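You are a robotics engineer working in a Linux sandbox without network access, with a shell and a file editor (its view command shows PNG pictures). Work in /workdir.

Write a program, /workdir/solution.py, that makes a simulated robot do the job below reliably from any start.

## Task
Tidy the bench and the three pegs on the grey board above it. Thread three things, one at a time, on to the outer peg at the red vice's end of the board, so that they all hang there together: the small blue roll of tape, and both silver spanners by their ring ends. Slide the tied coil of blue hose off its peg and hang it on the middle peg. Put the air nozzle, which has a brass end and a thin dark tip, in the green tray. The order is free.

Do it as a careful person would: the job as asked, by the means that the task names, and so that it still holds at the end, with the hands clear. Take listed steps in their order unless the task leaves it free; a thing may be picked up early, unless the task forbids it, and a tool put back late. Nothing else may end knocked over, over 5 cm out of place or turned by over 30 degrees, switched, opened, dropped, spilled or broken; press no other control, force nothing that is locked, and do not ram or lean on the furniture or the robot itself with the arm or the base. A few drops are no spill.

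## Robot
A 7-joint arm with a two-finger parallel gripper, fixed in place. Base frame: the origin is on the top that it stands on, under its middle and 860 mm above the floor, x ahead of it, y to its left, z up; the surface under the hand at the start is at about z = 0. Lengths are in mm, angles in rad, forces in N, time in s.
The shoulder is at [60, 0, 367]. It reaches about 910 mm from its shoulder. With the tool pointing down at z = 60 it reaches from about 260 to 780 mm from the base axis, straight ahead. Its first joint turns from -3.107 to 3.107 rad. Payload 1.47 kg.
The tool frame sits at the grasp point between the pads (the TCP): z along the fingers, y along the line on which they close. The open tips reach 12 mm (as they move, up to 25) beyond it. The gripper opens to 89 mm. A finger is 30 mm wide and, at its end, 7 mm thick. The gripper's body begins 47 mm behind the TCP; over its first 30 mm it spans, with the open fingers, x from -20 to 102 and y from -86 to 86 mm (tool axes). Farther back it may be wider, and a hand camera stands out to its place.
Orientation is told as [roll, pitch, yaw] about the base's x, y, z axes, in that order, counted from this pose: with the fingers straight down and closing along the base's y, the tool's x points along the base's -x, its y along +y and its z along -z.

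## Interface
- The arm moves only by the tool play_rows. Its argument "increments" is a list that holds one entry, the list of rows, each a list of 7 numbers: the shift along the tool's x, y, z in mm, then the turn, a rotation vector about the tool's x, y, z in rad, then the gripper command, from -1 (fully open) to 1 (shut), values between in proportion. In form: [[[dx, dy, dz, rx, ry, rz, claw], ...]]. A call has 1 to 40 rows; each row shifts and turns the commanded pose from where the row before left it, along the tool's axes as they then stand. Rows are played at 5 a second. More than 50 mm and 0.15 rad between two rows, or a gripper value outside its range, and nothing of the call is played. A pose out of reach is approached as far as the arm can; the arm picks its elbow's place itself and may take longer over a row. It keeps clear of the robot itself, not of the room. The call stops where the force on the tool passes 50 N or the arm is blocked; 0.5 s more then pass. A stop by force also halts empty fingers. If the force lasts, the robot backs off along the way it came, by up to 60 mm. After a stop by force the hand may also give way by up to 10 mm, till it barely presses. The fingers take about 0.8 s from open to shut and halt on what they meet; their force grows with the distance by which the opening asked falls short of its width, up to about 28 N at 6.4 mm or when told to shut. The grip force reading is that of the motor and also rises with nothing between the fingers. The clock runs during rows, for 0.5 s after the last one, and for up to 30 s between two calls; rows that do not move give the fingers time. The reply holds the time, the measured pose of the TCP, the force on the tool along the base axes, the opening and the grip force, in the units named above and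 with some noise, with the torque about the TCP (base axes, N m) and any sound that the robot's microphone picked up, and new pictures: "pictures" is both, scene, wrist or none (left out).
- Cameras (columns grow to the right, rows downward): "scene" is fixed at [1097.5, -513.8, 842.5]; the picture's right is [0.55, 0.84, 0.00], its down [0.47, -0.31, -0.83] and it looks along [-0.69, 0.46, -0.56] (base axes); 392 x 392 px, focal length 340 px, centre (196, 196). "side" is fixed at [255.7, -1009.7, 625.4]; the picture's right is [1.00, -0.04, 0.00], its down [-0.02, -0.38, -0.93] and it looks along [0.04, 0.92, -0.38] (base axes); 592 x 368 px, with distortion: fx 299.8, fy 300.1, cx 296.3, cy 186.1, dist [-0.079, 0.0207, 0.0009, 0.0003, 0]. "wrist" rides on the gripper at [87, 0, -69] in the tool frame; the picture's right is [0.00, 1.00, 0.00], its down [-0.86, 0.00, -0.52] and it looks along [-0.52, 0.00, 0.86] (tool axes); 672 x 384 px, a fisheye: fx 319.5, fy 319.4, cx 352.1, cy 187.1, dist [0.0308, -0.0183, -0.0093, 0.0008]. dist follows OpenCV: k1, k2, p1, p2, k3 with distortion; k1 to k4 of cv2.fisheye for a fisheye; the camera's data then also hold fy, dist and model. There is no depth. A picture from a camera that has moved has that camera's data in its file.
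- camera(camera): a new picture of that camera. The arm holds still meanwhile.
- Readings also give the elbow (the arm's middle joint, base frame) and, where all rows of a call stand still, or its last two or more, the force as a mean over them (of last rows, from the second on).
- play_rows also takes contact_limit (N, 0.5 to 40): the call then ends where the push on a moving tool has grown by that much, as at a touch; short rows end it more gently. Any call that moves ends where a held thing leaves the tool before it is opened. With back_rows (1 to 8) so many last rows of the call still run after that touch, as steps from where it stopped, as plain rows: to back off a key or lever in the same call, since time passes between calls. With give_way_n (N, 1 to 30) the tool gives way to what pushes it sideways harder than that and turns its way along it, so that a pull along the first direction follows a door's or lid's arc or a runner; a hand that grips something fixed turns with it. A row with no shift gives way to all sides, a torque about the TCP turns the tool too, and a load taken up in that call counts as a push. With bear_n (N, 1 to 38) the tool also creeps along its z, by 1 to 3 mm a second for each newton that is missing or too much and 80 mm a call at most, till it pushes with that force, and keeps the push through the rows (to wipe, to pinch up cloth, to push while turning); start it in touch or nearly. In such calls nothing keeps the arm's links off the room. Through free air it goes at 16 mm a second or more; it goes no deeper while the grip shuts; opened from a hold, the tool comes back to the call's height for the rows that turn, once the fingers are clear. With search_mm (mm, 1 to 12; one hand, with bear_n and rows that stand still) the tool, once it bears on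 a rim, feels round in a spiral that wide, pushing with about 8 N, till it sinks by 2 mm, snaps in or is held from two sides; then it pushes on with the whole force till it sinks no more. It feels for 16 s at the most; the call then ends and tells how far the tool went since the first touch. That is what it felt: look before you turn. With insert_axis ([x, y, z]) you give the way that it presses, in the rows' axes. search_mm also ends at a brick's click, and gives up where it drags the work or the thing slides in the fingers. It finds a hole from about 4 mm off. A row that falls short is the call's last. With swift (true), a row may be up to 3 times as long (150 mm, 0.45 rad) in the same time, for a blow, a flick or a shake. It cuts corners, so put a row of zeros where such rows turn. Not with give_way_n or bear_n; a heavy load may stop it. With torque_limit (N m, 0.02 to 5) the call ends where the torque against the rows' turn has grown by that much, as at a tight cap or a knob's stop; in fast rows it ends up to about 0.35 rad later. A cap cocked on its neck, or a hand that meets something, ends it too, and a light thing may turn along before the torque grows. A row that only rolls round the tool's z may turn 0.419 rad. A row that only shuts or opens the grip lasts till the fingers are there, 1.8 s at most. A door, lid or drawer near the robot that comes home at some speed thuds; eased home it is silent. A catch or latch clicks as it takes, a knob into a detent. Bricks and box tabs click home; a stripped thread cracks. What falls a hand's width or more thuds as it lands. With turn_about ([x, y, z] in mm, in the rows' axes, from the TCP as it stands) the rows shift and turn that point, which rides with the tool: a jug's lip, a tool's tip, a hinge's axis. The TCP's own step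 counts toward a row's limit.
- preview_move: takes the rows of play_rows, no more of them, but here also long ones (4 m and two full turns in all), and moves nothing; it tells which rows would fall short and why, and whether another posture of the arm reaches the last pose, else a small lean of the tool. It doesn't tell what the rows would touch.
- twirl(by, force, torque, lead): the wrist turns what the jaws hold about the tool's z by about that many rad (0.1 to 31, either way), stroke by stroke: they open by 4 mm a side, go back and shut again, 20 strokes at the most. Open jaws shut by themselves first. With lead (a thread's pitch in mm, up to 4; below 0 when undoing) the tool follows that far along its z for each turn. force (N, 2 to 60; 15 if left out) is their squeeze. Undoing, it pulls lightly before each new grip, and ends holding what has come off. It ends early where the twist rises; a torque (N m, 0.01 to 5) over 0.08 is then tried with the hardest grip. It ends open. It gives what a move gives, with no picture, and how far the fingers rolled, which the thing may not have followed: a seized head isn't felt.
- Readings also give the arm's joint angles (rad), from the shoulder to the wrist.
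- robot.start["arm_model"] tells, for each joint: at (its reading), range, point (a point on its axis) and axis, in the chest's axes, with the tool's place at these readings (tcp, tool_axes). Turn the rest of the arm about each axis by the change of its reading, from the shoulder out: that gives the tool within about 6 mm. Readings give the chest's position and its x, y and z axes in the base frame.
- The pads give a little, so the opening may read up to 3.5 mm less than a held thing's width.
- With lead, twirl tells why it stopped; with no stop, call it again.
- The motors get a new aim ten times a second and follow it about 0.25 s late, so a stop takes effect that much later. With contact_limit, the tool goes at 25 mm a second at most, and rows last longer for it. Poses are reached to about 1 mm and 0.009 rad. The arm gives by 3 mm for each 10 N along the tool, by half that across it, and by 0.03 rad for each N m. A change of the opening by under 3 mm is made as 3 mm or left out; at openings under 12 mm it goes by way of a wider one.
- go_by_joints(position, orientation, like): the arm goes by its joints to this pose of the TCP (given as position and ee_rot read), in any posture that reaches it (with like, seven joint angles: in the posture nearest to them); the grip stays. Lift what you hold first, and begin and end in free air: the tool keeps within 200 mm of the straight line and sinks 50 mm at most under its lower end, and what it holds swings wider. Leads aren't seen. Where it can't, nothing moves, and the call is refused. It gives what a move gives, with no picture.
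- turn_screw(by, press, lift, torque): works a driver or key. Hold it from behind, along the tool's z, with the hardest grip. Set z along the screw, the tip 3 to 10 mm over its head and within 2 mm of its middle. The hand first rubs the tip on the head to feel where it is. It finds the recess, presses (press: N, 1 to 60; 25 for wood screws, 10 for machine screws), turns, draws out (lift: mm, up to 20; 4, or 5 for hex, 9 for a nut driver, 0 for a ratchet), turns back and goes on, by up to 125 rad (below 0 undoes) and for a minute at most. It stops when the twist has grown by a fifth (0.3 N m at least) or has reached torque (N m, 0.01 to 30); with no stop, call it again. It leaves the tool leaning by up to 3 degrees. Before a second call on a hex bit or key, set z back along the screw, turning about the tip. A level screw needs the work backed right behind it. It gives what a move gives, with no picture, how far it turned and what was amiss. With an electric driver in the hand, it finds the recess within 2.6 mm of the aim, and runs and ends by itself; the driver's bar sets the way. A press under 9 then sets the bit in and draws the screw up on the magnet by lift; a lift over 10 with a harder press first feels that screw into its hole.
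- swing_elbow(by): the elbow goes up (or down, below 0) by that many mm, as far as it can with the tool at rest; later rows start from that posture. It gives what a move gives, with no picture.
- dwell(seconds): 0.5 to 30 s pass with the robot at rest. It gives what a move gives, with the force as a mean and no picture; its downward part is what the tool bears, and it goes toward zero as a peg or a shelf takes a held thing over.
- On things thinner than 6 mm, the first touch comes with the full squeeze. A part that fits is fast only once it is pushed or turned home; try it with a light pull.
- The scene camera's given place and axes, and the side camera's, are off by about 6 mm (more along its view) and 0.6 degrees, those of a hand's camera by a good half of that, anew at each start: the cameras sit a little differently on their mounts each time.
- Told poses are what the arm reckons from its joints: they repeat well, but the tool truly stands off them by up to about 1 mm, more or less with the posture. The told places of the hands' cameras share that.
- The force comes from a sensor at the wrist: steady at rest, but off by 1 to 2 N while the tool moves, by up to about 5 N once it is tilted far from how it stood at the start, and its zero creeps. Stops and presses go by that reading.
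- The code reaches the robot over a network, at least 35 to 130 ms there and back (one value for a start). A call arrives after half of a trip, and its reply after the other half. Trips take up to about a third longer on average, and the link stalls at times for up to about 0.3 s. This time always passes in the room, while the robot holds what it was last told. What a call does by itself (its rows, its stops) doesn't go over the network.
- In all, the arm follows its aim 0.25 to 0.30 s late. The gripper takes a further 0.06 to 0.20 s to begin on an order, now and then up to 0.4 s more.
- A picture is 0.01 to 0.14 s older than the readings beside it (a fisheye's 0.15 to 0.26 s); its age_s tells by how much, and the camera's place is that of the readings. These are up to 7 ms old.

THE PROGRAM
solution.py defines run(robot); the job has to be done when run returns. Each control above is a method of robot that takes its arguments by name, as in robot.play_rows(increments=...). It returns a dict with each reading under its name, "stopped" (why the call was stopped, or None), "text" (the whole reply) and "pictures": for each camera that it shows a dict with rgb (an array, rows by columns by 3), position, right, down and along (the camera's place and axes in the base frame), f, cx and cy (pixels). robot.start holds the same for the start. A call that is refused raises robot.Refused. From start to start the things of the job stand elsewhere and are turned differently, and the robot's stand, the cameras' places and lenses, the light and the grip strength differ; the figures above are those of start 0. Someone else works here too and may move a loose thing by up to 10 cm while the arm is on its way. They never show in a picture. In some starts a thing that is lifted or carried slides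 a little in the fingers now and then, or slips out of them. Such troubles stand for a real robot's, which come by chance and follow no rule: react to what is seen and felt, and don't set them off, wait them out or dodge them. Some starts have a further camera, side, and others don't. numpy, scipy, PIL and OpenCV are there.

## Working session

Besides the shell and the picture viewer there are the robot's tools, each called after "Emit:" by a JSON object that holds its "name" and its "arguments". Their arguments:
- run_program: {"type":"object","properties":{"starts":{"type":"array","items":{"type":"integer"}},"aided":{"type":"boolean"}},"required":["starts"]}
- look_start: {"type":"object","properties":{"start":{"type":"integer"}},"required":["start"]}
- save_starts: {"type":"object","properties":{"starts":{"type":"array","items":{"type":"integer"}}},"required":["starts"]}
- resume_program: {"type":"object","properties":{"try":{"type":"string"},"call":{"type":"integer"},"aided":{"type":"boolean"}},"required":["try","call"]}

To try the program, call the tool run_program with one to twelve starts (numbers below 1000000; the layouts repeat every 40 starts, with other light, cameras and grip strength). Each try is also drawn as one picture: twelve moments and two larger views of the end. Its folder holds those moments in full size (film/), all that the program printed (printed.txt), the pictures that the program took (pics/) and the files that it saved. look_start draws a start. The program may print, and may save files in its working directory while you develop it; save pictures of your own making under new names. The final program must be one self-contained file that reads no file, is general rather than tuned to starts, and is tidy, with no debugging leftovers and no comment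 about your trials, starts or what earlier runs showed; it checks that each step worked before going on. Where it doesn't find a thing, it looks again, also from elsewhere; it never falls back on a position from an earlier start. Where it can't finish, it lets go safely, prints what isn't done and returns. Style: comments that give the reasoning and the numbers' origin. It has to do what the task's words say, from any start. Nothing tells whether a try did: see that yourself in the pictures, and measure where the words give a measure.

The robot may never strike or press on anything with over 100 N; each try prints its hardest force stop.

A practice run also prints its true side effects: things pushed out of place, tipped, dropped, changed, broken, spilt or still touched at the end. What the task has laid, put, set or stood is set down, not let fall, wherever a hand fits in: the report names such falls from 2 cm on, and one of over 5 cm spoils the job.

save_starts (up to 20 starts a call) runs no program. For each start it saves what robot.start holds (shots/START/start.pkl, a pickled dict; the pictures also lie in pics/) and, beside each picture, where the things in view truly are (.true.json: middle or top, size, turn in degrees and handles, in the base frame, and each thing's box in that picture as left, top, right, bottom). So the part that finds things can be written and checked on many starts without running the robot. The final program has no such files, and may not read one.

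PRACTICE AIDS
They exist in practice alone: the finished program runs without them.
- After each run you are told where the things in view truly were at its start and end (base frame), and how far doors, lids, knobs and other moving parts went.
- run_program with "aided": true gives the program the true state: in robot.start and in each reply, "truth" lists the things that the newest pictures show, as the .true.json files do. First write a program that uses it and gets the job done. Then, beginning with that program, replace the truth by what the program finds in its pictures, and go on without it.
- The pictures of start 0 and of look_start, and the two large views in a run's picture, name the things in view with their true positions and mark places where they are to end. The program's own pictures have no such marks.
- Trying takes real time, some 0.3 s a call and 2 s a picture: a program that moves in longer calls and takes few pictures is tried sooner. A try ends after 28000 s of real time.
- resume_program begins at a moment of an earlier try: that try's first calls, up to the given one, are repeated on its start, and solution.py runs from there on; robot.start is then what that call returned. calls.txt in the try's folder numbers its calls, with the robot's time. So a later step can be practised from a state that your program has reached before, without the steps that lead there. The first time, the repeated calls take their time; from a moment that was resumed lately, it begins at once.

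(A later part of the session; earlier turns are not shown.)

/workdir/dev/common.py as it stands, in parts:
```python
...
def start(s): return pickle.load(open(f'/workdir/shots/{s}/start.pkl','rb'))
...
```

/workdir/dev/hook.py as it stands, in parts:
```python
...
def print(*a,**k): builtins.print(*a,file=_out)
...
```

Emit:
{"name": "resume_program", "arguments": {"try": "035_start205", "call": 184}}

```text
start 205: the program ran to its end; ended at 385 s after 1 calls; force stops 0; side effects: none; picture: runs/036_start205/film.png
truly, at the start (base frame, mm): insulating tape middle [411.0, -124.0, 10.0], turned 99.0 degrees; right peg top [570.0, 580.0, 463.0], turned 0.0 degrees; spanner middle [252.0, 68.0, 4.0], turned 62.0 degrees; spanner middle [546.0, 49.0, 4.0], turned -156.0 degrees; tied hose coil middle [250.0, 582.0, 405.0], turned 0.0 degrees; middle peg top [410.0, 580.0, 463.0], turned 0.0 degrees; brass air nozzle middle [779.0, 304.0, 7.0], turned 45.0 degrees; green pass tray middle [736.0, -51.0, 15.0], turned -112.0 degrees
truly, at the end (base frame, mm): insulating tape middle [411.0, -124.0, 10.0], turned 99.0 degrees; right peg top [570.0, 580.0, 463.0], turned 0.0 degrees; spanner middle [252.0, 68.0, 4.0], turned 62.0 degrees; spanner middle [625.0, 376.0, 4.0], turned -78.0 degrees; tied hose coil middle [411.0, 594.0, 405.0], turned -3.0 degrees; middle peg top [410.0, 580.0, 463.0], turned 0.0 degrees; brass air nozzle middle [738.0, -51.0, 11.0], turned 27.0 degrees; green pass tray middle [737.0, -51.0, 15.0], turned -112.0 degrees; gauge plunger middle [440.0, 350.0, 125.0], slid to -0.0 (shut 0.0, open 40.0)
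truly, parts that move: gauge plunger slides from 0 (shut) to 40 (open) mm: -0 at the start, -0 to -0 on the way, -0 at the end; hand valve lever turns from -20 (shut) to 20 (open) degrees: -20 at the start, -20 to -20 on the way, -20 at the end; vice jaw slides from 0 (shut) to 80 (open) mm: -0 at the start, -0 to -0 on the way, -0 at the end; red air valve lever turns from 90 (shut) to 0 (open) degrees: 0 at the start, 0 to 0 on the way, 0 at the end; test cylinder rod slides from 0 (shut) to 60 (open) mm: 0 at the start, 0 to 0 on the way, 0 at the end; throttle knob turns from -90 (shut) to 90 (open) degrees: 90 at the start, 90 to 90 on the way, 90 at the end; blue release sleeve slides from 0 (shut) to 5 (open) mm: -0 at the start, -0 to -0 on the way, -0 at the end; vice screw bar turns from 0 (shut) to 200 (open) degrees: -0 at the start, -0 to -0 on the way, -0 at the end
time: 384.9
position: [593.6, 258.6, 448.7]
ee_rot: [-0.586, 1.166, -2.348]
force: [-0.5, 0.2, -0.5]
mean force: [-0.47, 0.19, -0.36]
ft_torque: [0.05, 0.04, -0.06]
width: 0.0
finger_force: 16.9
joint angles: [-0.531, 0.185, 0.702, 1.916, 1.292, 1.093, -1.723]
elbow: [158.1, -18.0, 647.9]
chest position: [0.0, 0.0, 366.9]
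chest axes: [[1.0, 0.0, 0.0], [0.0, 1.0, 0.0], [0.0, 0.0, 1.0]]
```

Emit:
{"name": "resume_program", "arguments": {"try": "035_start205", "call": 259}}

```text
start 205: the program ran to its end; ended at 551 s after 1 calls; force stops 0; side effects: none; picture: runs/037_start205/film.png
truly, at the start (base frame, mm): insulating tape middle [411.0, -124.0, 10.0], turned 99.0 degrees; right peg top [570.0, 580.0, 463.0], turned 0.0 degrees; spanner middle [252.0, 68.0, 4.0], turned 62.0 degrees; spanner middle [546.0, 49.0, 4.0], turned -156.0 degrees; tied hose coil middle [250.0, 582.0, 405.0], turned 0.0 degrees; middle peg top [410.0, 580.0, 463.0], turned 0.0 degrees; brass air nozzle middle [779.0, 304.0, 7.0], turned 45.0 degrees; green pass tray middle [736.0, -51.0, 15.0], turned -112.0 degrees
truly, at the end (base frame, mm): insulating tape middle [411.0, -124.0, 10.0], turned 99.0 degrees; right peg top [570.0, 580.0, 463.0], turned 0.0 degrees; spanner middle [323.0, 62.0, 4.0], turned 81.0 degrees; spanner middle [727.0, 181.0, 6.0], turned 152.0 degrees; tied hose coil middle [411.0, 594.0, 405.0], turned -3.0 degrees; middle peg top [410.0, 580.0, 463.0], turned 0.0 degrees; brass air nozzle middle [738.0, -51.0, 11.0], turned 27.0 degrees; green pass tray middle [737.0, -51.0, 15.0], turned -112.0 degrees; steel setting disc middle [350.0, 177.0, 5.0], turned 0.0 degrees; hex key middle [100.0, 160.0, 3.0], turned 8.0 degrees; gauge plunger middle [440.0, 350.0, 125.0], slid to -0.0 (shut 0.0, open 40.0); flat screwdriver middle [150.0, 290.0, 15.0], turned 3.0 degrees; hand valve lever middle [113.0, 387.0, 94.0], turned to -20.0 degrees (shut -20.0, open 20.0)
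truly, parts that move: gauge plunger slides from 0 (shut) to 40 (open) mm: -0 at the start, -0 to -0 on the way, -0 at the end; vice jaw slides from 0 (shut) to 80 (open) mm: -0 at the start, -0 to -0 on the way, -0 at the end; vice screw bar turns from 0 (shut) to 200 (open) degrees: -0 at the start, -0 to -0 on the way, -0 at the end; throttle knob turns from -90 (shut) to 90 (open) degrees: 90 at the start, 90 to 90 on the way, 90 at the end; test cylinder rod slides from 0 (shut) to 60 (open) mm: 0 at the start, 0 to 0 on the way, 0 at the end; hand valve lever turns from -20 (shut) to 20 (open) degrees: -20 at the start, -20 to -20 on the way, -20 at the end; blue release sleeve slides from 0 (shut) to 5 (open) mm: -0 at the start, -0 to -0 on the way, -0 at the end
time: 550.5
position: [253.5, 36.3, 325.0]
ee_rot: [0.004, 0.35, -2.958]
force: [0.0, 0.2, 0.1]
mean force: [-0.05, 0.2, 0.03]
ft_torque: [-0.05, 0.06, -0.01]
width: 88.8
finger_force: 0.0
joint angles: [1.34, -0.997, -0.424, 2.74, 2.464, -1.192, -2.058]
elbow: [31.1, -218.9, 565.9]
chest position: [0.0, 0.0, 366.9]
chest axes: [[1.0, 0.0, 0.0], [0.0, 1.0, 0.0], [0.0, 0.0, 1.0]]
```

Emit:
{"name": "resume_program", "arguments": {"try": "035_start205", "call": 297}}

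```text
start 205: the program ran to its end; ended at 643 s after 1 calls; force stops 0; side effects: none; picture: runs/038_start205/film.png
truly, at the start (base frame, mm): insulating tape middle [411.0, -124.0, 10.0], turned 99.0 degrees; right peg top [570.0, 580.0, 463.0], turned 0.0 degrees; spanner middle [252.0, 68.0, 4.0], turned 62.0 degrees; spanner middle [546.0, 49.0, 4.0], turned -156.0 degrees; tied hose coil middle [250.0, 582.0, 405.0], turned 0.0 degrees; middle peg top [410.0, 580.0, 463.0], turned 0.0 degrees; brass air nozzle middle [779.0, 304.0, 7.0], turned 45.0 degrees; green pass tray middle [736.0, -51.0, 15.0], turned -112.0 degrees
truly, at the end (base frame, mm): insulating tape middle [411.0, -124.0, 10.0], turned 99.0 degrees; right peg top [570.0, 580.0, 463.0], turned 0.0 degrees; spanner middle [323.0, 62.0, 4.0], turned 81.0 degrees; spanner middle [727.0, 181.0, 6.0], turned 152.0 degrees; tied hose coil middle [411.0, 594.0, 405.0], turned -3.0 degrees; middle peg top [410.0, 580.0, 463.0], turned 0.0 degrees; brass air nozzle middle [738.0, -51.0, 11.0], turned 27.0 degrees; green pass tray middle [737.0, -51.0, 15.0], turned -112.0 degrees; gauge plunger middle [440.0, 350.0, 125.0], slid to -0.0 (shut 0.0, open 40.0); vice jaw middle [860.0, 470.0, 70.0], slid to -0.0 (shut 0.0, open 80.0)
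truly, parts that move: gauge plunger slides from 0 (shut) to 40 (open) mm: -0 at the start, -0 to -0 on the way, -0 at the end; hand valve lever turns from -20 (shut) to 20 (open) degrees: -20 at the start, -20 to -20 on the way, -20 at the end; vice jaw slides from 0 (shut) to 80 (open) mm: -0 at the start, -0 to -0 on the way, -0 at the end; vice screw bar turns from 0 (shut) to 200 (open) degrees: -0 at the start, -0 to -0 on the way, -0 at the end; throttle knob turns from -90 (shut) to 90 (open) degrees: 90 at the start, 90 to 90 on the way, 90 at the end; test cylinder rod slides from 0 (shut) to 60 (open) mm: 0 at the start, 0 to 0 on the way, 0 at the end
time: 642.5
position: [640.2, 390.1, 385.7]
ee_rot: [-0.712, 1.296, -2.539]
force: [-0.3, 0.1, -0.5]
mean force: [-0.41, 0.2, -0.52]
ft_torque: [0.06, 0.07, -0.03]
width: 30.8
finger_force: 0.0
joint angles: [0.372, 0.44, -0.005, 1.738, 1.756, 0.962, -1.99]
elbow: [221.1, 62.0, 609.9]
chest position: [0.0, 0.0, 366.9]
chest axes: [[1.0, 0.0, 0.0], [0.0, 1.0, 0.0], [0.0, 0.0, 1.0]]
```

```bash
cd /workdir && cat dev/falls.py; for r in runs/035_*; do echo $r $(grep -E "! (hang|tidy_nozzle|move_coil).*(left the tool|slipped)" $r/log.txt | awk '{printf "%s:%s:%s ", $1,$3, ($0 ~ /stopped in row/ ? "rows" : "joints")}'); done; echo; grep -h " grip " runs/0[23]*/log.txt | sed 's/[][]/ /g' | awk '{m=sqrt($8*$8+$9*$9+$10*$10); if (m>4 || $12>6 || $12<-6) print}' | head -60
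```

```text
import glob,re,sys
for f in sorted(sum([glob.glob('/workdir/runs/%s_*/log.txt'%r) for r in sys.argv[1:]],[])):
    L=open(f).read().splitlines(); last=None
    for i,l in enumerate(L):
        if ' ! ' in l and ('left the tool' in l or 'slipped' in l) and l[:6]!=last:
            last=l[:6]
            names=[m for m in L[i:i+6] if m[:6]==l[:6] and ' ! ' in m]
            kind=re.search(r'spanner|tape|nozzle|coil',' '.join(names[::-1])); kind=kind.group(0) if kind else '?'
            where=names[0].split('!')[1].split('(')[0].strip()
            if where=='begin': where+='/'+names[1].split('!')[1].split('(')[0].strip()
            r=next((m for m in L[i:] if ' round ' in m),'')
            at=re.search(r'round (\[[^\]]*\])',r); got=re.search(r"'%s': \[(.*?)\](, '|})"%kind,r)
            print(f.split('/')[-2],l[:6],kind,where,re.sub(r'\s+',' ',at.group(1)) if at else '',re.sub(r'\s+',' ',got.group(1)) if got else '')
runs/035_start201
runs/035_start202 224.9:tidy_nozzle():rows 375.5:hang(spanner:joints 500.4:hang(spanner:joints 559.3:hang(spanner:rows 760.9:hang(spanner:joints 836.8:hang(spanner:joints
runs/035_start203
runs/035_start204 230.4:tidy_nozzle():rows 380.3:hang(spanner:rows 627.1:hang(spanner:rows
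runs/035_start205 381.3:hang(spanner:joints 451.6:hang(spanner:joints 522.9:hang(spanner:rows 702.2:hang(spanner:rows 767.9:hang(spanner:rows 843.8:hang(spanner:joints
runs/035_start207 263.5:tidy_nozzle():rows 320.1:tidy_nozzle():rows 484.6:hang(spanner:joints 733.0:hang(spanner:joints 784.2:hang(spanner:rows 931.5:hang(spanner:joints
runs/035_start208 348.2:hang(spanner:joints 406.8:hang(spanner:rows 568.9:hang(spanner:rows 654.4:hang(spanner:rows 746.2:hang(spanner:joints
runs/035_start209
runs/035_start210 694.5:hang(tape:rows
runs/035_start211
runs/035_start212
runs/035_start213 270.6:tidy_nozzle():rows

 412.5    grip spanner True w 12.8 moved  -1.9 -0.2  3.5    0. -9.  0. 
 363.7    grip spanner True w 13.2 moved  -2.3  0.   4.5     0. -10.   0. 
 912.9    grip spanner True w 12.8 moved   4.2 -0.2  2.7    0. -4.  0. 
 413.7    grip spanner True w 13.3 moved  -3.8  1.2 -0.6   0. 2. 0. 
 442.1   grip spanner True w 12.7 moved  -5.4 -0.4  1.3    0. -6.  0. 
 497.5    grip spanner True w 13.3 moved  -5.3 -0.2  0.6    0. -2.  0. 
 642.2   grip spanner True w 13.3 moved   1.7 -0.6  3.4    0. -7.  0. 
 164.2  grip spanner True w 13.2 moved  -5.9  0.4  0.7    0. -2.  0. 
 874.5    grip tape True w 60.0 moved  -7.   0.3  0.    -0. -0. -0. 
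 755.6    grip spanner True w 12.9 moved  -3.7 -1.8 -1.    0. 0. 0. 
 613.2    grip spanner True w 13.3 moved  -6.4  0.8  0.    0. 0. 0. 
 515.8    grip spanner True w 13.2 moved  -7.3 -0.4 -0.5   0. 1. 0. 
```

```bash
cd /workdir && ls runs/036_start205 runs/037_start205 runs/038_start205; cat runs/038_start205/calls.txt | tail -3; cat runs/035_start205/printed.txt
```

```text
runs/036_start205:
calls.txt
film
film.png
printed.txt
solution.py

runs/037_start205:
calls.txt
film
film.png
pics
printed.txt
solution.py

runs/038_start205:
calls.txt
film
film.png
printed.txt
solution.py
296 637.3 s play_rows
297 638.9 s go_by_joints
298 642.5 s dwell
 381.3    ! begin() Failed('the held thing left the tool; the commanded pose is now the measured one')
 451.6    ! begin() Failed('the held thing left the tool; the commanded pose is now the measured one')
 522.9   ! take(spanner ) Failed('stopped in row 7: the held thing left the tool; the commanded pose is now the measured one')
 702.2   ! take(spanner ) Failed('stopped in row 10: the held thing left the tool; the commanded pose is now the measured one')
 767.9   ! take(spanner ) Failed('stopped in row 15: the held thing left the tool; the commanded pose is now the measured one')
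 843.8    ! begin() Failed('the held thing left the tool; the commanded pose is now the measured one')
1150.8  END views 76 cpu 210
```

```bash
cd /workdir && paste runs/035_start205/calls.txt runs/038_start205/calls.txt | sed -n '180,260p' | awk '{printf "%s:%s/%s ", $1,$2,$6} END {print ""}'; for r in 014 015 022 024 026 035; do python3 dev/falls.py $r; done | awk '{print $1,$3,$4}' | sort | uniq -c | awk '{k[$3" "$4]+=$1} END {for (x in k) print x,k[x]}'
```

```text
180:377.5/377.5 181:378.6/378.6 182:379.6/379.6 183:380.7/380.7 184:381.3/381.3 185:382.2/382.2 186:384.1/384.1 187:385.5/385.5 188:386.8/386.8 189:388.0/388.0 190:389.3/389.3 191:390.5/390.5 192:391.4/391.4 193:399.8/399.8 194:403.8/403.8 195:405.0/405.0 196:406.2/406.2 197:407.4/407.4 198:408.3/408.3 199:411.3/411.3 200:421.7/421.7 201:422.6/422.6 202:427.8/427.8 203:430.0/430.0 204:430.9/430.9 205:433.6/433.6 206:437.0/437.0 207:437.9/437.9 208:442.1/442.1 209:444.0/444.0 210:445.0/445.0 211:446.1/446.1 212:447.1/447.1 213:448.1/448.1 214:449.2/449.2 215:450.2/450.2 216:451.6/451.6 217:452.4/452.4 218:454.1/454.1 219:455.4/455.4 220:456.6/456.6 221:457.8/457.8 222:459.1/459.1 223:460.3/460.3 224:461.5/461.5 225:462.4/462.4 226:470.9/470.9 227:475.8/475.8 228:477.1/477.1 229:478.4/478.4 230:479.7/479.7 231:480.9/480.9 232:482.1/482.1 233:483.3/483.3 234:484.5/484.5 235:485.4/485.4 236:489.2/489.2 237:498.8/498.8 238:499.6/499.6 239:508.3/508.3 240:510.6/510.6 241:511.4/511.4 242:513.6/513.6 243:519.8/519.8 244:520.7/520.7 245:522.9/522.9 246:523.7/523.7 247:525.0/525.0 248:530.6/530.6 249:531.9/531.9 250:533.0/533.0 251:534.2/534.2 252:535.5/535.5 253:536.7/536.7 254:537.9/537.9 255:539.1/539.1 256:540.4/540.4 257:541.6/541.6 258:543.0/543.0 259:543.9/546.8 260:552.4/555.3 
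spanner begin/thread 14
spanner thread 10
spanner take 22
nozzle begin/tidy_nozzle 1
spanner lay_aside 1
nozzle survey 1
tape take 7
nozzle tidy_nozzle 1
? lay_aside 1
tape begin/thread 5
nozzle take 20
```

```bash
cd /workdir && awk '$2>935 {printf "%s:%s:%s(%.1f) ", $1,$2,substr($4,1,2),$2-p} {p=$2}' runs/035_start205/calls.txt; echo; cat dev/drop.py | head -60; ls runs | tr '\n' ' '
```

```text
448:935.6:go(1.0) 449:936.7:go(1.1) 450:937.7:go(1.0) 451:938.8:go(1.1) 452:940.0:go(1.2) 453:940.9:pl(0.9) 454:943.7:pl(2.8) 455:945.8:pl(2.1) 456:954.4:pl(8.6) 457:956.5:pl(2.1) 458:958.7:pl(2.2) 459:960.0:pl(1.3) 460:963.6:pl(3.6) 461:965.1:go(1.5) 462:966.3:go(1.2) 463:967.6:go(1.3) 464:968.8:go(1.2) 465:970.0:go(1.2) 466:971.3:go(1.3) 467:972.5:go(1.2) 468:973.7:go(1.2) 469:975.7:go(2.0) 470:976.9:go(1.2) 471:978.3:go(1.4) 472:980.3:go(2.0) 473:981.5:go(1.2) 474:982.4:pl(0.9) 475:984.6:pl(2.2) 476:986.8:go(2.2) 477:988.0:go(1.2) 478:989.2:go(1.2) 479:991.3:go(2.1) 480:992.5:go(1.2) 481:994.5:go(2.0) 482:995.4:pl(0.9) 483:996.7:pl(1.3) 484:1005.8:pl(9.1) 485:1006.6:pl(0.8) 486:1010.3:pl(3.7) 487:1012.3:pl(2.0) 488:1013.2:pl(0.9) 489:1018.0:pl(4.8) 490:1021.5:pl(3.5) 491:1022.3:pl(0.8) 492:1025.8:pl(3.5) 493:1027.2:go(1.4) 494:1028.3:go(1.1) 495:1029.3:go(1.0) 496:1030.4:go(1.1) 497:1031.6:go(1.2) 498:1032.7:go(1.1) 499:1033.8:go(1.1) 500:1034.8:go(1.0) 501:1035.9:go(1.1) 502:1037.0:go(1.1) 503:1038.0:go(1.0) 504:1039.0:go(1.0) 505:1040.1:go(1.1) 506:1041.3:go(1.2) 507:1042.5:go(1.2) 508:1043.5:go(1.0) 509:1044.6:go(1.1) 510:1045.7:go(1.1) 511:1046.8:go(1.1) 512:1047.8:go(1.0) 513:1048.9:go(1.1) 514:1050.0:go(1.1) 515:1051.0:go(1.0) 516:1051.9:pl(0.9) 517:1053.8:pl(1.9) 518:1055.8:pl(2.0) 519:1062.7:pl(6.9) 520:1066.7:pl(4.0) 521:1067.9:pl(1.2) 522:1070.6:pl(2.7) 523:1072.1:go(1.5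) 524:1073.3:go(1.2) 525:1074.6:go(1.3) 526:1075.8:go(1.2) 527:1077.1:go(1.3) 528:1078.3:go(1.2) 529:1079.5:go(1.2) 530:1081.5:go(2.0) 531:1083.7:go(2.2) 532:1085.0:go(1.3) 533:1086.1:go(1.1) 534:1088.1:go(2.0) 535:1089.2:go(1.1) 536:1091.1:go(1.9) 537:1092.3:go(1.2) 538:1094.3:go(2.0) 539:1095.4:go(1.1) 540:1096.5:go(1.1) 541:1097.4:pl(0.9) 542:1099.3:go(1.9) 543:1100.7:go(1.4) 544:1102.0:go(1.3) 545:1104.0:go(2.0) 546:1105.2:go(1.2) 547:1106.1:pl(0.9) 548:1107.4:go(1.3) 549:1108.6:go(1.2) 550:1110.6:go(2.0) 551:1111.8:go(1.2) 552:1113.0:go(1.2) 553:1114.2:go(1.2) 554:1115.3:go(1.1) 555:1116.5:go(1.2) 556:1117.7:go(1.2) 557:1118.5:pl(0.8) 558:1119.9:go(1.4) 559:1121.1:go(1.2) 560:1122.3:go(1.2) 561:1123.6:go(1.3) 562:1124.8:go(1.2) 563:1125.9:go(1.1) 564:1127.1:go(1.2) 565:1128.3:pl(1.2) 566:1129.2:pl(0.9) 567:1135.8:go(6.6) 568:1137.0:go(1.2) 569:1138.2:go(1.2) 570:1139.5:go(1.3) 571:1140.7:go(1.2) 572:1141.9:go(1.2) 573:1143.2:go(1.3) 574:1145.2:go(2.0) 575:1146.4:go(1.2) 576:1147.8:go(1.4) 577:1149.2:go(1.4) 578:1150.8:pl(1.6) 

# ---- DROP PROBE
def _probe(robot):
    J=Job(robot); J.attempt(J.find_board); J.survey(lambda: len(J.seen[SPANNER])>1); J.choose_peg()
    bend,into=J.board.bends[J.peg],J.board.into; res=[]; k=[int(abs(robot.start['position'][0])*10)%5]
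    outer=np.sign(np.cross(into,UP)@(bend-J.board.bends[1]))
    P=((88,-10),(0,-14),(70,0),(88,15),(50,-10))
    def ways(held):
        out=[]; roll,pitch=P[k[0]%5]
        for back in (170,130,210):
            axes=turn(np.cross(UP,into)*pitch*DEG)@tool_axes(-into,UP)@turn(UP*outer*roll*DEG)
            pose=compose((bend-back*into+15*UP,axes),invert(hole_in(SPANNER,held)))
            out.append(Way(abs(back-170)/50,[moved(pose,20*UP),pose],hand_spheres(26),opening=30))
        return J.choose(out,J.room(near=True),enough=1)
    def spanners():
        T=J.arm.reading.get('truth',[])+robot.camera(camera='scene').get('truth',[])
        return [np.array(t.get('centre',t.get('top'))) for t in T if 'spanner' in t['name']]
    def once():
        J.take(SPANNER,lambda held: bool(ways(held)))
        way=J.begin(ways(J.held),J.room(near=True)); J.arm.go(way.path[1:]); J.check_grip()
        at=compose(J.arm.pose,hole_in(SPANNER,J.held))[0]; others=[t.place for t in J.seen[SPANNER]]
        J.let_go(40); J.arm.rest(); J.arm.rest(); J.way=None
        n=len(J.seen[SPANNER]); J.lost_at[SPANNER]=at; J.look_round(at,lambda: len(J.seen[SPANNER])>n)
        Q=[p for p in spanners() if all(np.linalg.norm((p-o)[:2])>15 for o in others)][:1]
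        res.append('roll %d pitch %d f%d %s'%(*P[k[0]%5],len(J.seen[SPANNER])>n,[np.round([(p-at)@into,(p-at)@np.cross(into,UP)*outer,p[2]]).astype(int).tolist() for p in Q]))
        if len(J.seen[SPANNER])>n: J.seen[SPANNER].sort(key=lambda t:t.distance(at))
        k[0]+=1
    fails=0
    for _ in range(7):
        if not J.seen[SPANNER] or fails>2: break
        try: once()
        except Failed as e:
            res.append(str(e)[:40]); fails+=1
            try: J.recover()
            except Failed: break
    builtins.print('\n'.join(res))
_run=_probe
003_start33 004_start23 005_start34 006_start11 006_start17 006_start20 006_start26 006_start27 006_start28 006_start29 006_start39 006_start4 006_start7 006_start8 006_start9 007_start33 008_start17 008_start27 008_start33 008_start34 009_start34 010_start34 011_start34 012_start34 013_start11 013_start17 013_start20 013_start28 013_start34 013_start39 014_start47 014_start51 014_start53 014_start56 014_start57 014_start68 014_start74 014_start79 015_start40 015_start41 015_start42 015_start43 015_start44 015_start45 015_start50 015_start63 015_start64 015_start66 015_start69 015_start73 019_start66 020_start66 021_start66 022_start46 022_start48 022_start49 022_start50 022_start52 022_start54 022_start55 022_start58 022_start59 022_start61 022_start67 022_start74 023_start14 023_start2 023_start22 023_start6 024_start46 024_start59 024_start60 024_start62 024_start65 024_start70 024_start71 024_start72 024_start75 024_start76 024_start77 024_start78 025_start15 025_start23 025_start25 025_start32 026_start107 026_start80 026_start86 026_start91 027_start10 027_start15 027_start19 027_start21 027_start23 027_start25 027_start32 027_start38 029_start62 030_start62 031_start46 032_start72 033_start72 034_start72 035_start201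 035_start202 035_start203 035_start204 035_start205 035_start207 035_start208 035_start209 035_start210 035_start211 035_start212 035_start213 036_start205 037_start205 038_start205 
```

View /workdir/runs/035_start205/film.png

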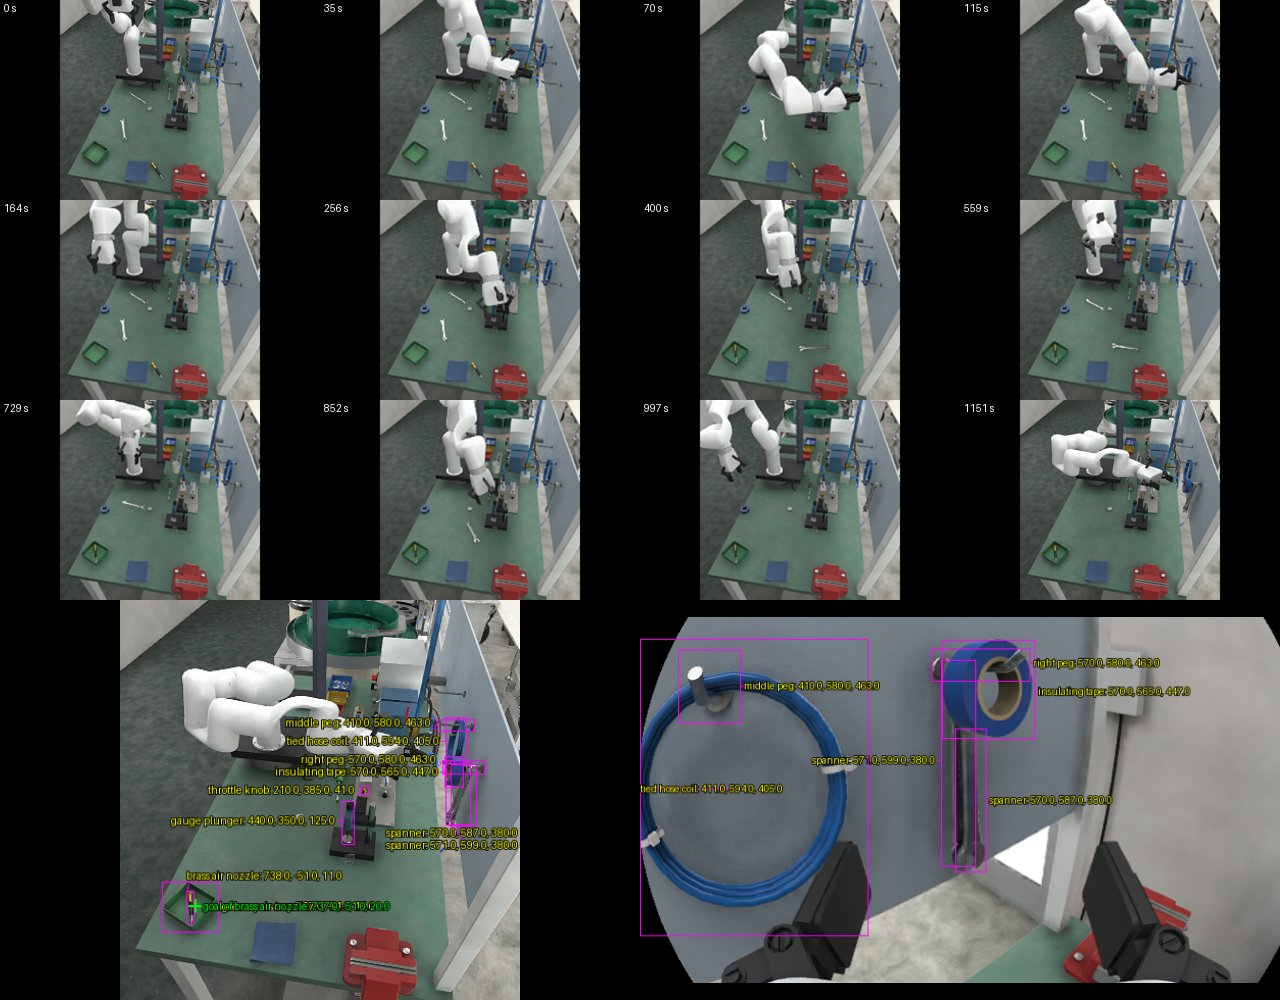

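```bash
cd /workdir && cat > solution.py <<'E'
def run(robot):
    print(robot.start["width"], robot.start["finger_force"], robot.start["position"])
    robot.play_rows(increments=[[[0, 0, 0, 0, 0, 0, 0.3]] * 3])
    robot.dwell(seconds=3)
E
```

```text
(no output)
```

Emit:
{"name": "resume_program", "arguments": {"try": "035_start205", "call": 175}}

```text
start 205: the program ran to its end; ended at 374 s after 2 calls; force stops 0; side effects: none; picture: runs/039_start205/film.png
truly, at the start (base frame, mm): insulating tape middle [411.0, -124.0, 10.0], turned 99.0 degrees; right peg top [570.0, 580.0, 463.0], turned 0.0 degrees; spanner middle [252.0, 68.0, 4.0], turned 62.0 degrees; spanner middle [546.0, 49.0, 4.0], turned -156.0 degrees; tied hose coil middle [250.0, 582.0, 405.0], turned 0.0 degrees; middle peg top [410.0, 580.0, 463.0], turned 0.0 degrees; brass air nozzle middle [779.0, 304.0, 7.0], turned 45.0 degrees; green pass tray middle [736.0, -51.0, 15.0], turned -112.0 degrees
truly, at the end (base frame, mm): insulating tape middle [411.0, -124.0, 10.0], turned 99.0 degrees; right peg top [570.0, 580.0, 463.0], turned 0.0 degrees; spanner middle [252.0, 68.0, 4.0], turned 62.0 degrees; spanner middle [549.0, 49.0, 4.0], turned -153.0 degrees; tied hose coil middle [411.0, 594.0, 405.0], turned -3.0 degrees; middle peg top [410.0, 580.0, 463.0], turned 0.0 degrees; brass air nozzle middle [738.0, -51.0, 11.0], turned 27.0 degrees; green pass tray middle [737.0, -51.0, 15.0], turned -112.0 degrees; steel setting disc middle [350.0, 177.0, 5.0], turned 0.0 degrees; blue rag middle [794.0, 199.0, 3.0], its own corners [[745.0, 140.0, 1.0], [750.0, 139.0, 3.0], [751.0, 141.0, 5.0], [746.0, 144.0, 6.0]], 27% lying open; gauge plunger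 middle [440.0, 350.0, 125.0], slid to -0.0 (shut 0.0, open 40.0)
truly, parts that move: gauge plunger slides from 0 (shut) to 40 (open) mm: -0 at the start, -0 to -0 on the way, -0 at the end; hand valve lever turns from -20 (shut) to 20 (open) degrees: -20 at the start, -20 to -20 on the way, -20 at the end; vice jaw slides from 0 (shut) to 80 (open) mm: -0 at the start, -0 to -0 on the way, -0 at the end; red air valve lever turns from 90 (shut) to 0 (open) degrees: 0 at the start, 0 to 0 on the way, 0 at the end; test cylinder rod slides from 0 (shut) to 60 (open) mm: 0 at the start, 0 to 0 on the way, 0 at the end; throttle knob turns from -90 (shut) to 90 (open) degrees: 90 at the start, 90 to 90 on the way, 90 at the end; blue release sleeve slides from 0 (shut) to 5 (open) mm: -0 at the start, -0 to -0 on the way, -0 at the end; vice screw bar turns from 0 (shut) to 200 (open) degrees: -0 at the start, -0 to -0 on the way, -0 at the end
13.2 20.7 [563.2, 57.0, 96.3]
```

```bash
cd /workdir && cut -c1-250 runs/035_start211/log.txt | sed -n 1,75p; for r in runs/0{14,15,22,24,26,35}_*; do echo -n "$(basename $r):$(tail -1 $r/log.txt | awk '{printf "%d",$1}'):$(grep -cE '! (hang\(spanner).*(left the tool|slipped)' $r/log.txt) "; done
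```

```text
   0.0  > find_board()
  50.9   pegs [[579.3, -246.8, 443.2], [548.1, -419.3, 456.8]] -10.3 mount [0. 0. 0.] [-0.0, 0.0, -0.0] [[0.0], [0.0]]
  50.9   > measure_peg(2 [  ])
  87.6    pegs [[551.0, -260.0, 460.0], [550.3, -419.9, 460.4]] -0.3 mount [ 2.8  0.9 -0.5] [0.23, -0.02, -0.14] [[0.8, 0.7, 0.1, 0.8, 0.2, 0.9, 0.5], [0.8, 0.1, 0.3, 0.2, 0.2, 0.1, 0.2, 0.1, 0.1]]
  87.6  > move_coil()
 102.3   look_at_coil() = None 
 102.3  ! move_coil() Failed('the coil is on no peg')
 102.3  > move_coil()
 110.9   look_at_coil() = None 
 110.9  ! move_coil() Failed('the coil is on no peg')
 110.9  > move_coil()
 119.4   look_at_coil() = None 
 119.4  ! move_coil() Failed('the coil is on no peg')
 119.4  > move_coil()
 127.9   look_at_coil() = None 
 127.9  ! move_coil() Failed('the coil is on no peg')
 127.9  > move_coil()
 136.3   look_at_coil() = None 
 136.3  ! move_coil() Failed('the coil is on no peg')
 136.3  > move_coil()
 144.7   look_at_coil() = None 
 144.7  ! move_coil() Failed('the coil is on no peg')
 144.7  > survey()
 210.5  seen {'spanner': ['0.91 [  67.8 -511.2]/166', '0.85 [ 134.4 -168.6]/103'], 'tape': ['0.86 [  37.3 -240.3]/0'], 'nozzle': ['0.97 [ 284.1 -424.2]/10'], 'tray': ['0.88 [  28.9 -635.8]/18']} vice (np.float64(30400.0), array([ 456.8, -676. ,    3.
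 210.5  > tidy_nozzle()
 210.5   > take(nozzle )
 225.0    begin() = Way(0.0 cr0.0 end=[ 284.1 -424.2   26.2] z=[   0.    0. -100.] x10 n=3) 
 226.6    spot nozzle 0.97 [ 284.1 -424.2]/10 -> 0.98 [ 283.5 -424. ]/10
 238.2    spot nozzle 0.98 [ 283.5 -424. ]/10 -> 0.99 [ 282.7 -425. ]/11
 243.8     stop: stopped in row 8: the force on the tool changed by as much as was aske F [0.  0.4 0.4] at [ 282.  -424.6   25.2]
 243.8    settle([[ 282.7 -425.    26.2]/11] 1.40) = 0.37 
 251.3    grip nozzle True w 11.5 moved [ 0.9 -0.4 -0. ] [0.  0.  0.3]
 255.0    carry dq 0.7 risk mean 0.14 max 0.29 zmax 318
 261.0   begin() = Way(0.0 cr0.0 end=[  27.9 -635.8   29.2] z=[  -0.    0. -100.] x-24 n=3) 
 262.6   spot tray 0.88 [  28.9 -635.8]/18 -> 0.68 [  29.1 -634.3]/18
 273.1   spot tray 0.68 [  29.1 -634.3]/18 -> 0.85 [  27.9 -633.9]/18
 274.6   grip nozzle True w 11.5 moved [ 0.1 -0.1 -0. ] [-0.   0.   0.1]
 279.9    stop: stopped in row 8: the force on the tool changed by as much as was aske F [-0.2  0.   0.2] at [  26.7 -634.5   30.3]
 279.9   settle([[  26.8 -634.    29.2]/-25]) = 1.07 
 292.1    round [  27.9 -633.9    0. ] {'spanner': ['0.91 [  67.8 -511.2]/166', '0.85 [ 134.4 -168.6]/103'], 'tape': ['0.86 [  37.3 -240.3]/0'], 'nozzle': ['0.88 [  31.6 -633.8]/-25'], 'tray': ['0.85 [  29.1 -636.1]/18']}
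 292.1   nozzle_in_tray() = True cpu6
 292.1  > hang(spanner 1)
 292.1   > choose_peg()
 292.1   > take(spanner )
 308.3    begin() = Way(0.0 cr0.0 end=[  48.5 -506.2   26.3] z=[   0.    0. -100.] x166 n=3) 
 309.1    spot spanner 0.91 [  67.8 -511.2]/166 -> 0.92 [  65.8 -514.8]/165
 321.8    spot spanner 0.92 [  65.8 -514.8]/165 -> 0.89 [  67.  -514.7]/165
 328.7     stop: stopped in row 8: the force on the tool changed by as much as was aske F [0.2 0.5 0.2] at [  47.5 -509.7   25.1]
 328.7    settle([[  47.7 -509.5   26.3]/165] 1.53) = 0.37 
 335.8    fit_ring() = [0.66 [-19.5   0.2  25.9]/0] 
 335.8    grip spanner True w 13.2 moved [ 0.5  0.2 -0.3] [0. 1. 0.]
 339.6   > thread(52.50)
 339.6     carry dq 2.1 risk mean 0.04 max 0.07 zmax 380
 351.3     carry dq 2.2 risk mean 0.03 max 0.05 zmax 476
 362.3    begin() = Way(0.0 cr0.0 end=[ 581.  -419.8  405. ] z=[100.  -0.   2.] x180 n=12 back190/14) 
 363.1    fit_ring() = [0.79 [-18.9  -0.4  25.9]/0] 
 363.1    grip spanner True w 13.2 moved [ 0.6 -0.6  0. ] [0. 0. 0.]
 381.5    stop: stopped in row 8: the force on the tool changed by as much as was aske F [0.5 0.3 0.6] at [ 581.6 -420.5  401. ]
 392.1   spanners_hanging() = 1 
 392.1   tape_hanging() = 0 
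 392.1  > hang(spanner 2)
 392.1   > take(spanner )
 420.6    begin() = Way(1.8 cr0.0 end=[ 126.7 -135.2   29.3] z=[ -6.  25. -97.] x103 n=5) 
 421.4    spot spanner 0.85 [ 134.4 -168.6]/103 -> 0.78 [ 132.2 -168.9]/104
 434.3    spot spanner 0.78 [ 132.2 -168.9]/104 -> 0.65 [ 133.5 -171.9]/-78
 454.5    begin() = Way(1.4 cr0.0 end=[ 137.9 -192.2   29.3] z=[ -6.  25. -97.] x-78 n=5) 
 455.3    spot spanner 0.65 [ 133.5 -171.9]/-78 -> 0.82 [ 135.  -168.4]/103
 471.2    begin() = Way(2.0 cr0.0 end=[ 127.1 -135.1   29.3] z=[ -6.  25. -97.] x103 n=5) 
 472.0    spot spanner 0.82 [ 135.  -168.4]/103 -> 0.86 [ 132.6 -169.4]/103
 484.8    spot spanner 0.86 [ 132.6 -169.4]/103 -> 0.65 [ 133.6 -172.2]/-78
 504.2    begin() = Way(1.4 cr0.0 end=[ 138.  -192.5   29.3] z=[ -6.  25. -97.] x-78 n=5) 
 505.0    spot spanner 0.65 [ 133.6 -172.2]/-78 -> 0.84 [ 135.  -168.3]/103
 520.4    begin() = Way(1.8 cr0.0 end=[ 127.2 -135.    29.3] z=[ -6.  25. -97.] x103 n=5) 
 521.2    spot spanner 0.84 [ 135.  -168.3]/103 -> 0.79 [ 132.7 -168.9]/104
 533.9    spot spanner 0.79 [ 132.7 -168.9]/104 -> 0.64 [ 133.5 -171.8]/-78
014_start47:569:0 014_start51:610:0 014_start53:556:0 014_start56:719:0 014_start57:533:0 014_start68:626:0 014_start74:1137:0 014_start79:649:0 015_start40:691:0 015_start41:590:0 015_start42:820:1 015_start43:540:0 015_start44:608:0 015_start45:5015:0 015_start50:861:0 015_start63:1117:1 015_start64:788:0 015_start66:641:0 015_start69:695:2 015_start73:677:0 022_start46:1447:5 022_start48:729:0 022_start49:1279:0 022_start50:684:0 022_start52:654:0 022_start54:619:0 022_start55:1479:4 022_start58:597:0 022_start59:1647:1 022_start61:732:0 022_start67:792:0 022_start74:760:2 024_start46:1037:2 024_start59:632:0 024_start60:728:0 024_start62:1068:0 024_start65:1408:2 024_start70:637:0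 024_start71:642:0 024_start72:15850:3 024_start75:1109:0 024_start76:639:0 024_start77:608:1 024_start78:736:0 026_start107:863:0 026_start80:713:0 026_start86:700:0 026_start91:973:1 035_start201:612:0 035_start202:1095:5 035_start203:711:0 035_start204:932:2 035_start205:1150:6 035_start207:1159:4 035_start208:1374:5 035_start209:614:0 035_start210:885:0 035_start211:1244:0 035_start212:705:0 035_start213:841:0 
```

```bash
cd /workdir && cut -c1-220 runs/035_start211/log.txt | sed -n 76,150p | grep -v "carry\|stop:"; grep -h "pegs" runs/0{22,24,26,35}_*/log.txt | awk '/mount \[-?0\. +-?0\. +-?0\.\]/' | sed 's/mount.*\] \[\[/[[/' | cut -c1-140 | head -50
```

```text
 552.8    begin() = Way(1.4 cr0.0 end=[ 138.  -192.    29.3] z=[ -6.  25. -97.] x-78 n=5) 
 553.6    spot spanner 0.64 [ 133.5 -171.8]/-78 -> 0.83 [ 134.9 -168.1]/103
 567.7    begin() = Way(2.0 cr0.0 end=[ 127.1 -134.7   29.3] z=[ -6.  25. -97.] x103 n=5) 
 568.4    spot spanner 0.83 [ 134.9 -168.1]/103 -> 0.85 [ 132.6 -169.5]/103
 581.2    spot spanner 0.85 [ 132.6 -169.5]/103 -> 0.65 [ 133.6 -171.9]/-78
 587.1   ! take(spanner ) Failed('the spanner was never where it had been seen')
 587.1  ! hang(spanner 2) Failed('the spanner was never where it had been seen')
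 587.1  > recover()
 588.6  > hang(spanner 2)
 588.6   > take(spanner )
 602.8    begin() = Way(1.0 cr0.0 end=[ 141.2 -206.    26.3] z=[   0.    0. -100.] x-78 n=5) 
 603.5    spot spanner 0.65 [ 133.6 -171.9]/-78 -> 0.79 [ 134.9 -168.5]/103
 624.6    begin() = Way(1.8 cr0.0 end=[ 127.1 -135.2   29.3] z=[ -6.  25. -97.] x103 n=5) 
 625.4    spot spanner 0.79 [ 134.9 -168.5]/103 -> 0.78 [ 132.4 -169.5]/104
 638.1    spot spanner 0.78 [ 132.4 -169.5]/104 -> 0.66 [ 133.3 -172. ]/-78
 656.4    begin() = Way(1.4 cr0.0 end=[ 137.8 -192.3   29.3] z=[ -6.  25. -97.] x-78 n=5) 
 657.1    spot spanner 0.66 [ 133.3 -172. ]/-78 -> 0.83 [ 134.9 -167.8]/103
 671.4    begin() = Way(1.8 cr0.0 end=[ 127.1 -134.5   29.3] z=[ -6.  25. -97.] x103 n=5) 
 672.2    spot spanner 0.83 [ 134.9 -167.8]/103 -> 0.78 [ 132.3 -169.1]/104
 686.0    spot spanner 0.78 [ 132.3 -169.1]/104 -> 0.64 [ 133.6 -172.1]/-78
 705.8    begin() = Way(1.4 cr0.0 end=[ 138.  -192.4   29.3] z=[ -6.  25. -97.] x-78 n=5) 
 706.6    spot spanner 0.64 [ 133.6 -172.1]/-78 -> 0.84 [ 135.  -168.1]/103
 721.8    begin() = Way(1.8 cr0.0 end=[ 127.2 -134.8   29.3] z=[ -6.  25. -97.] x103 n=5) 
 722.5    spot spanner 0.84 [ 135.  -168.1]/103 -> 0.78 [ 132.6 -169.6]/104
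 735.2    spot spanner 0.78 [ 132.6 -169.6]/104 -> 0.64 [ 133.5 -171.9]/-77
 754.4    begin() = Way(1.0 cr0.0 end=[ 141.1 -206.1   26.3] z=[   0.    0. -100.] x-77 n=5) 
 755.2    spot spanner 0.64 [ 133.5 -171.9]/-77 -> 0.80 [ 134.6 -168.5]/103
 755.2   ! take(spanner ) Failed('the spanner was never where it had been seen')
 755.2  ! hang(spanner 2) Failed('the spanner was never where it had been seen')
 755.2  > recover()
 757.8  > hang(spanner 2)
 757.8   > take(spanner )
 778.2    begin() = Way(1.8 cr0.0 end=[ 126.8 -135.1   29.3] z=[ -6.  25. -97.] x103 n=5) 
 778.9    spot spanner 0.80 [ 134.6 -168.5]/103 -> 0.78 [ 132.4 -168.8]/104
 792.1    spot spanner 0.78 [ 132.4 -168.8]/104 -> 0.64 [ 133.7 -172.1]/-78
 813.0    begin() = Way(1.6 cr0.0 end=[ 138.1 -192.3   29.3] z=[ -6.  25. -97.] x-78 n=5) 
 813.8    spot spanner 0.64 [ 133.7 -172.1]/-78 -> 0.87 [ 134.8 -169.4]/103
 828.8    begin() = Way(1.8 cr0.0 end=[ 126.8 -136.    29.3] z=[ -6.  25. -97.] x103 n=5) 
 829.6    spot spanner 0.87 [ 134.8 -169.4]/103 -> 0.78 [ 132.3 -168.9]/104
 842.2    spot spanner 0.78 [ 132.3 -168.9]/104 -> 0.66 [ 133.5 -171.8]/-78
 861.1    begin() = Way(1.3 cr0.0 end=[ 140.9 -206.    26.3] z=[   0.    0. -100.] x-78 n=5) 
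 861.9    spot spanner 0.66 [ 133.5 -171.8]/-78 -> 0.84 [ 135. -170.]/104
 875.8    begin() = Way(1.8 cr0.0 end=[ 127.  -136.7   29.3] z=[ -6.  25. -97.] x104 n=5) 
 876.6    spot spanner 0.84 [ 135. -170.]/104 -> 0.79 [ 132.3 -169.1]/104
 889.4    spot spanner 0.79 [ 132.3 -169.1]/104 -> 0.65 [ 133.4 -171.6]/-77
 908.5    begin() = Way(1.6 cr0.0 end=[ 137.9 -191.8   29.3] z=[ -6.  25. -97.] x-77 n=5) 
 909.3    spot spanner 0.65 [ 133.4 -171.6]/-77 -> 0.88 [ 135.1 -169.7]/104
 923.1    begin() = Way(1.8 cr0.0 end=[ 127.  -136.5   29.3] z=[ -6.  25. -97.] x104 n=5) 
 923.9    spot spanner 0.88 [ 135.1 -169.7]/104 -> 0.79 [ 132.3 -169.2]/104
 936.7    spot spanner 0.79 [ 132.3 -169.2]/104 -> 0.66 [ 133.5 -172. ]/-78
 941.6   ! take(spanner ) Failed('the spanner was never where it had been seen')
 941.6  ! hang(spanner 2) Failed('the spanner was never where it had been seen')
 941.6  > recover()
 943.2  > hang(spanner 2)
 943.2   > take(spanner )
 957.1    begin() = Way(1.3 cr0.0 end=[ 141.  -206.2   26.3] z=[   0.    0. -100.] x-78 n=5) 
 957.9    spot spanner 0.66 [ 133.5 -172. ]/-78 -> 0.85 [ 135.  -170.8]/104
 978.2    begin() = Way(2.1 cr0.0 end=[ 134.  -166.7   29.3] z=[ -6.  25. -97.] x104 n=5) 
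 979.0    spot spanner 0.85 [ 135.  -170.8]/104 -> 0.80 [ 132.3 -168.6]/103
 991.7    spot spanner 0.80 [ 132.3 -168.6]/103 -> 0.79 [ 132.9 -169.9]/104
1001.3    settle([[ 134.1 -242.3   54.4]/104 [ 133.5 -172.3   54.4]/104 [ 131.8 -165.8   29.3]/104] 1.51) = 0.13 
1011.5    fit_ring() = [0.95 [-11.7   1.6  26.8]/0] 
1011.5    grip spanner True w 13.7 moved [ 0.   1.6 -0.4] [0. 2. 0.]
1015.1   > thread(39.50)
1041.4    begin() = Way(3.5 cr0.0 end=[ 565.2 -418.3  389.3] z=[96. -0. 29.] x180 n=11 back190/0) 
1042.2    fit_ring() = [0.71 [-12.    0.6  26.7]/0] 
1042.2    grip spanner True w 13.7 moved [-0.4 -1.  -0.1] [0. 0. 0.]
1069.8   spanners_hanging() = 2 
1069.8   tape_hanging() = 0 
1069.8  > hang(tape 1)
  24.6   pegs [[259.9, 547.4, 460.0], [420.5, 548.3, 459.0]] 90.3 [[0.4, 0.4], [0.5, 0.5]]
  30.5   pegs [[307.6, 549.1, 461.1], [468.0, 548.9, 461.0]] 89.9 [[0.1, 0.1], [0.1, 0.1]]
  15.5   pegs [[306.6, 555.8, 459.8], [467.9, 555.6, 459.1]] 89.9 [[0.2, 0.2], [0.2, 0.2]]
  27.8   pegs [[358.8, 548.0, 459.2], [518.0, 545.9, 458.3]] 89.2 [[1.1, 1.3], [1.1, 1.8]]
  24.6   pegs [[311.4, 546.6, 459.4], [470.3, 544.3, 459.4]] 89.2 [[0.5, 0.6], [0.8, 1.0]]
  31.2   pegs [[407.9, 551.1, 453.0], [567.5, 550.2, 450.8]] 89.7 [[1.4, 1.7], [1.2, 2.4]]
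  13.6   pegs [[592.2, -175.2, 466.5], [478.0, -288.5, 467.7]] -45.2 [[0.6, 0.6], [0.6, 0.7]]
  26.0   pegs [[530.8, 240.8, 468.6], [646.7, 128.3, 467.7]] 45.8 [[1.2, 1.3], [0.5, 0.6]]
  27.7   pegs [[352.9, 550.7, 462.5], [514.2, 552.4, 461.1]] 90.6 [[0.3, 0.4], [0.3, 0.3]]
  13.1   pegs [[310.6, 559.4, 453.7], [470.5, 557.9, 454.0]] 89.4 [[0.2, 0.2], [0.1, 0.1]]
  16.3   pegs [[357.1, 551.6, 456.0], [516.9, 549.7, 456.4]] 89.3 [[0.1, 0.1], [0.1, 0.2]]
 126.6   pegs [[406.6, 551.1, 461.2], [568.9, 554.5, 459.8]] 91.2 [[0.3, 0.3], [0.5, 0.5]]
  13.1   pegs [[594.8, -184.3, 462.5], [482.1, -298.7, 462.6]] -44.6 [[0.4, 0.4], [0.2, 0.2]]
  23.9   pegs [[607.2, 171.1, 464.9], [723.6, 59.4, 463.9]] 46.2 [[0.2, 0.2], [0.7, 0.8]]
  28.5   pegs [[310.1, 547.4, 464.6], [469.0, 546.6, 464.8]] 89.7 [[0.3, 0.3], [0.4, 0.4]]
  27.7   pegs [[553.1, -258.4, 460.4], [552.0, -416.4, 461.6]] -0.4 [[1.5, 1.8], [1.1, 1.6]]
  28.1   pegs [[308.9, 554.4, 455.4], [470.8, 555.5, 454.3]] 90.4 [[0.2, 0.2], [0.3, 0.3]]
  23.4   pegs [[610.4, 172.2, 460.5], [725.4, 60.1, 459.4]] 45.7 [[0.5, 0.5], [0.7, 0.8]]
  23.0   pegs [[602.7, 177.2, 459.0], [715.8, 63.7, 459.3]] 44.9 [[0.1, 0.1], [0.3, 0.3]]
  31.4   pegs [[411.8, 551.2, 462.5], [570.5, 548.5, 463.9]] 89.0 [[0.5, 0.5], [0.2, 0.2]]
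  27.8   pegs [[263.1, 549.8, 460.5], [421.7, 548.3, 460.3]] 89.5 [[0.6, 0.7], [0.5, 0.6]]
  25.7   pegs [[360.8, 547.9, 465.5], [520.1, 547.6, 465.6]] 89.9 [[0.4, 0.4], [0.3, 0.4]]
  50.9   pegs [[579.3, -246.8, 443.2], [548.1, -419.3, 456.8]] -10.3 [[0.0], [0.0]]
  27.6   pegs [[648.3, 139.9, 455.7], [763.6, 26.8, 454.7]] 45.6 [[0.3, 0.3], [0.1, 0.1]]
  23.9   pegs [[606.3, 173.8, 457.6], [720.7, 60.1, 455.3]] 45.2 [[1.4, 1.6], [1.1, 1.9]]
```

Emit:
{"name": "save_starts", "arguments": {"starts": [211,205]}}

```text
shots/211: start.pkl, pics/000_scene.true.json, pics/000_wrist.true.json, pics/000_side.true.json
shots/205: start.pkl, pics/000_scene.true.json, pics/000_wrist.true.json, pics/000_side.true.json
```

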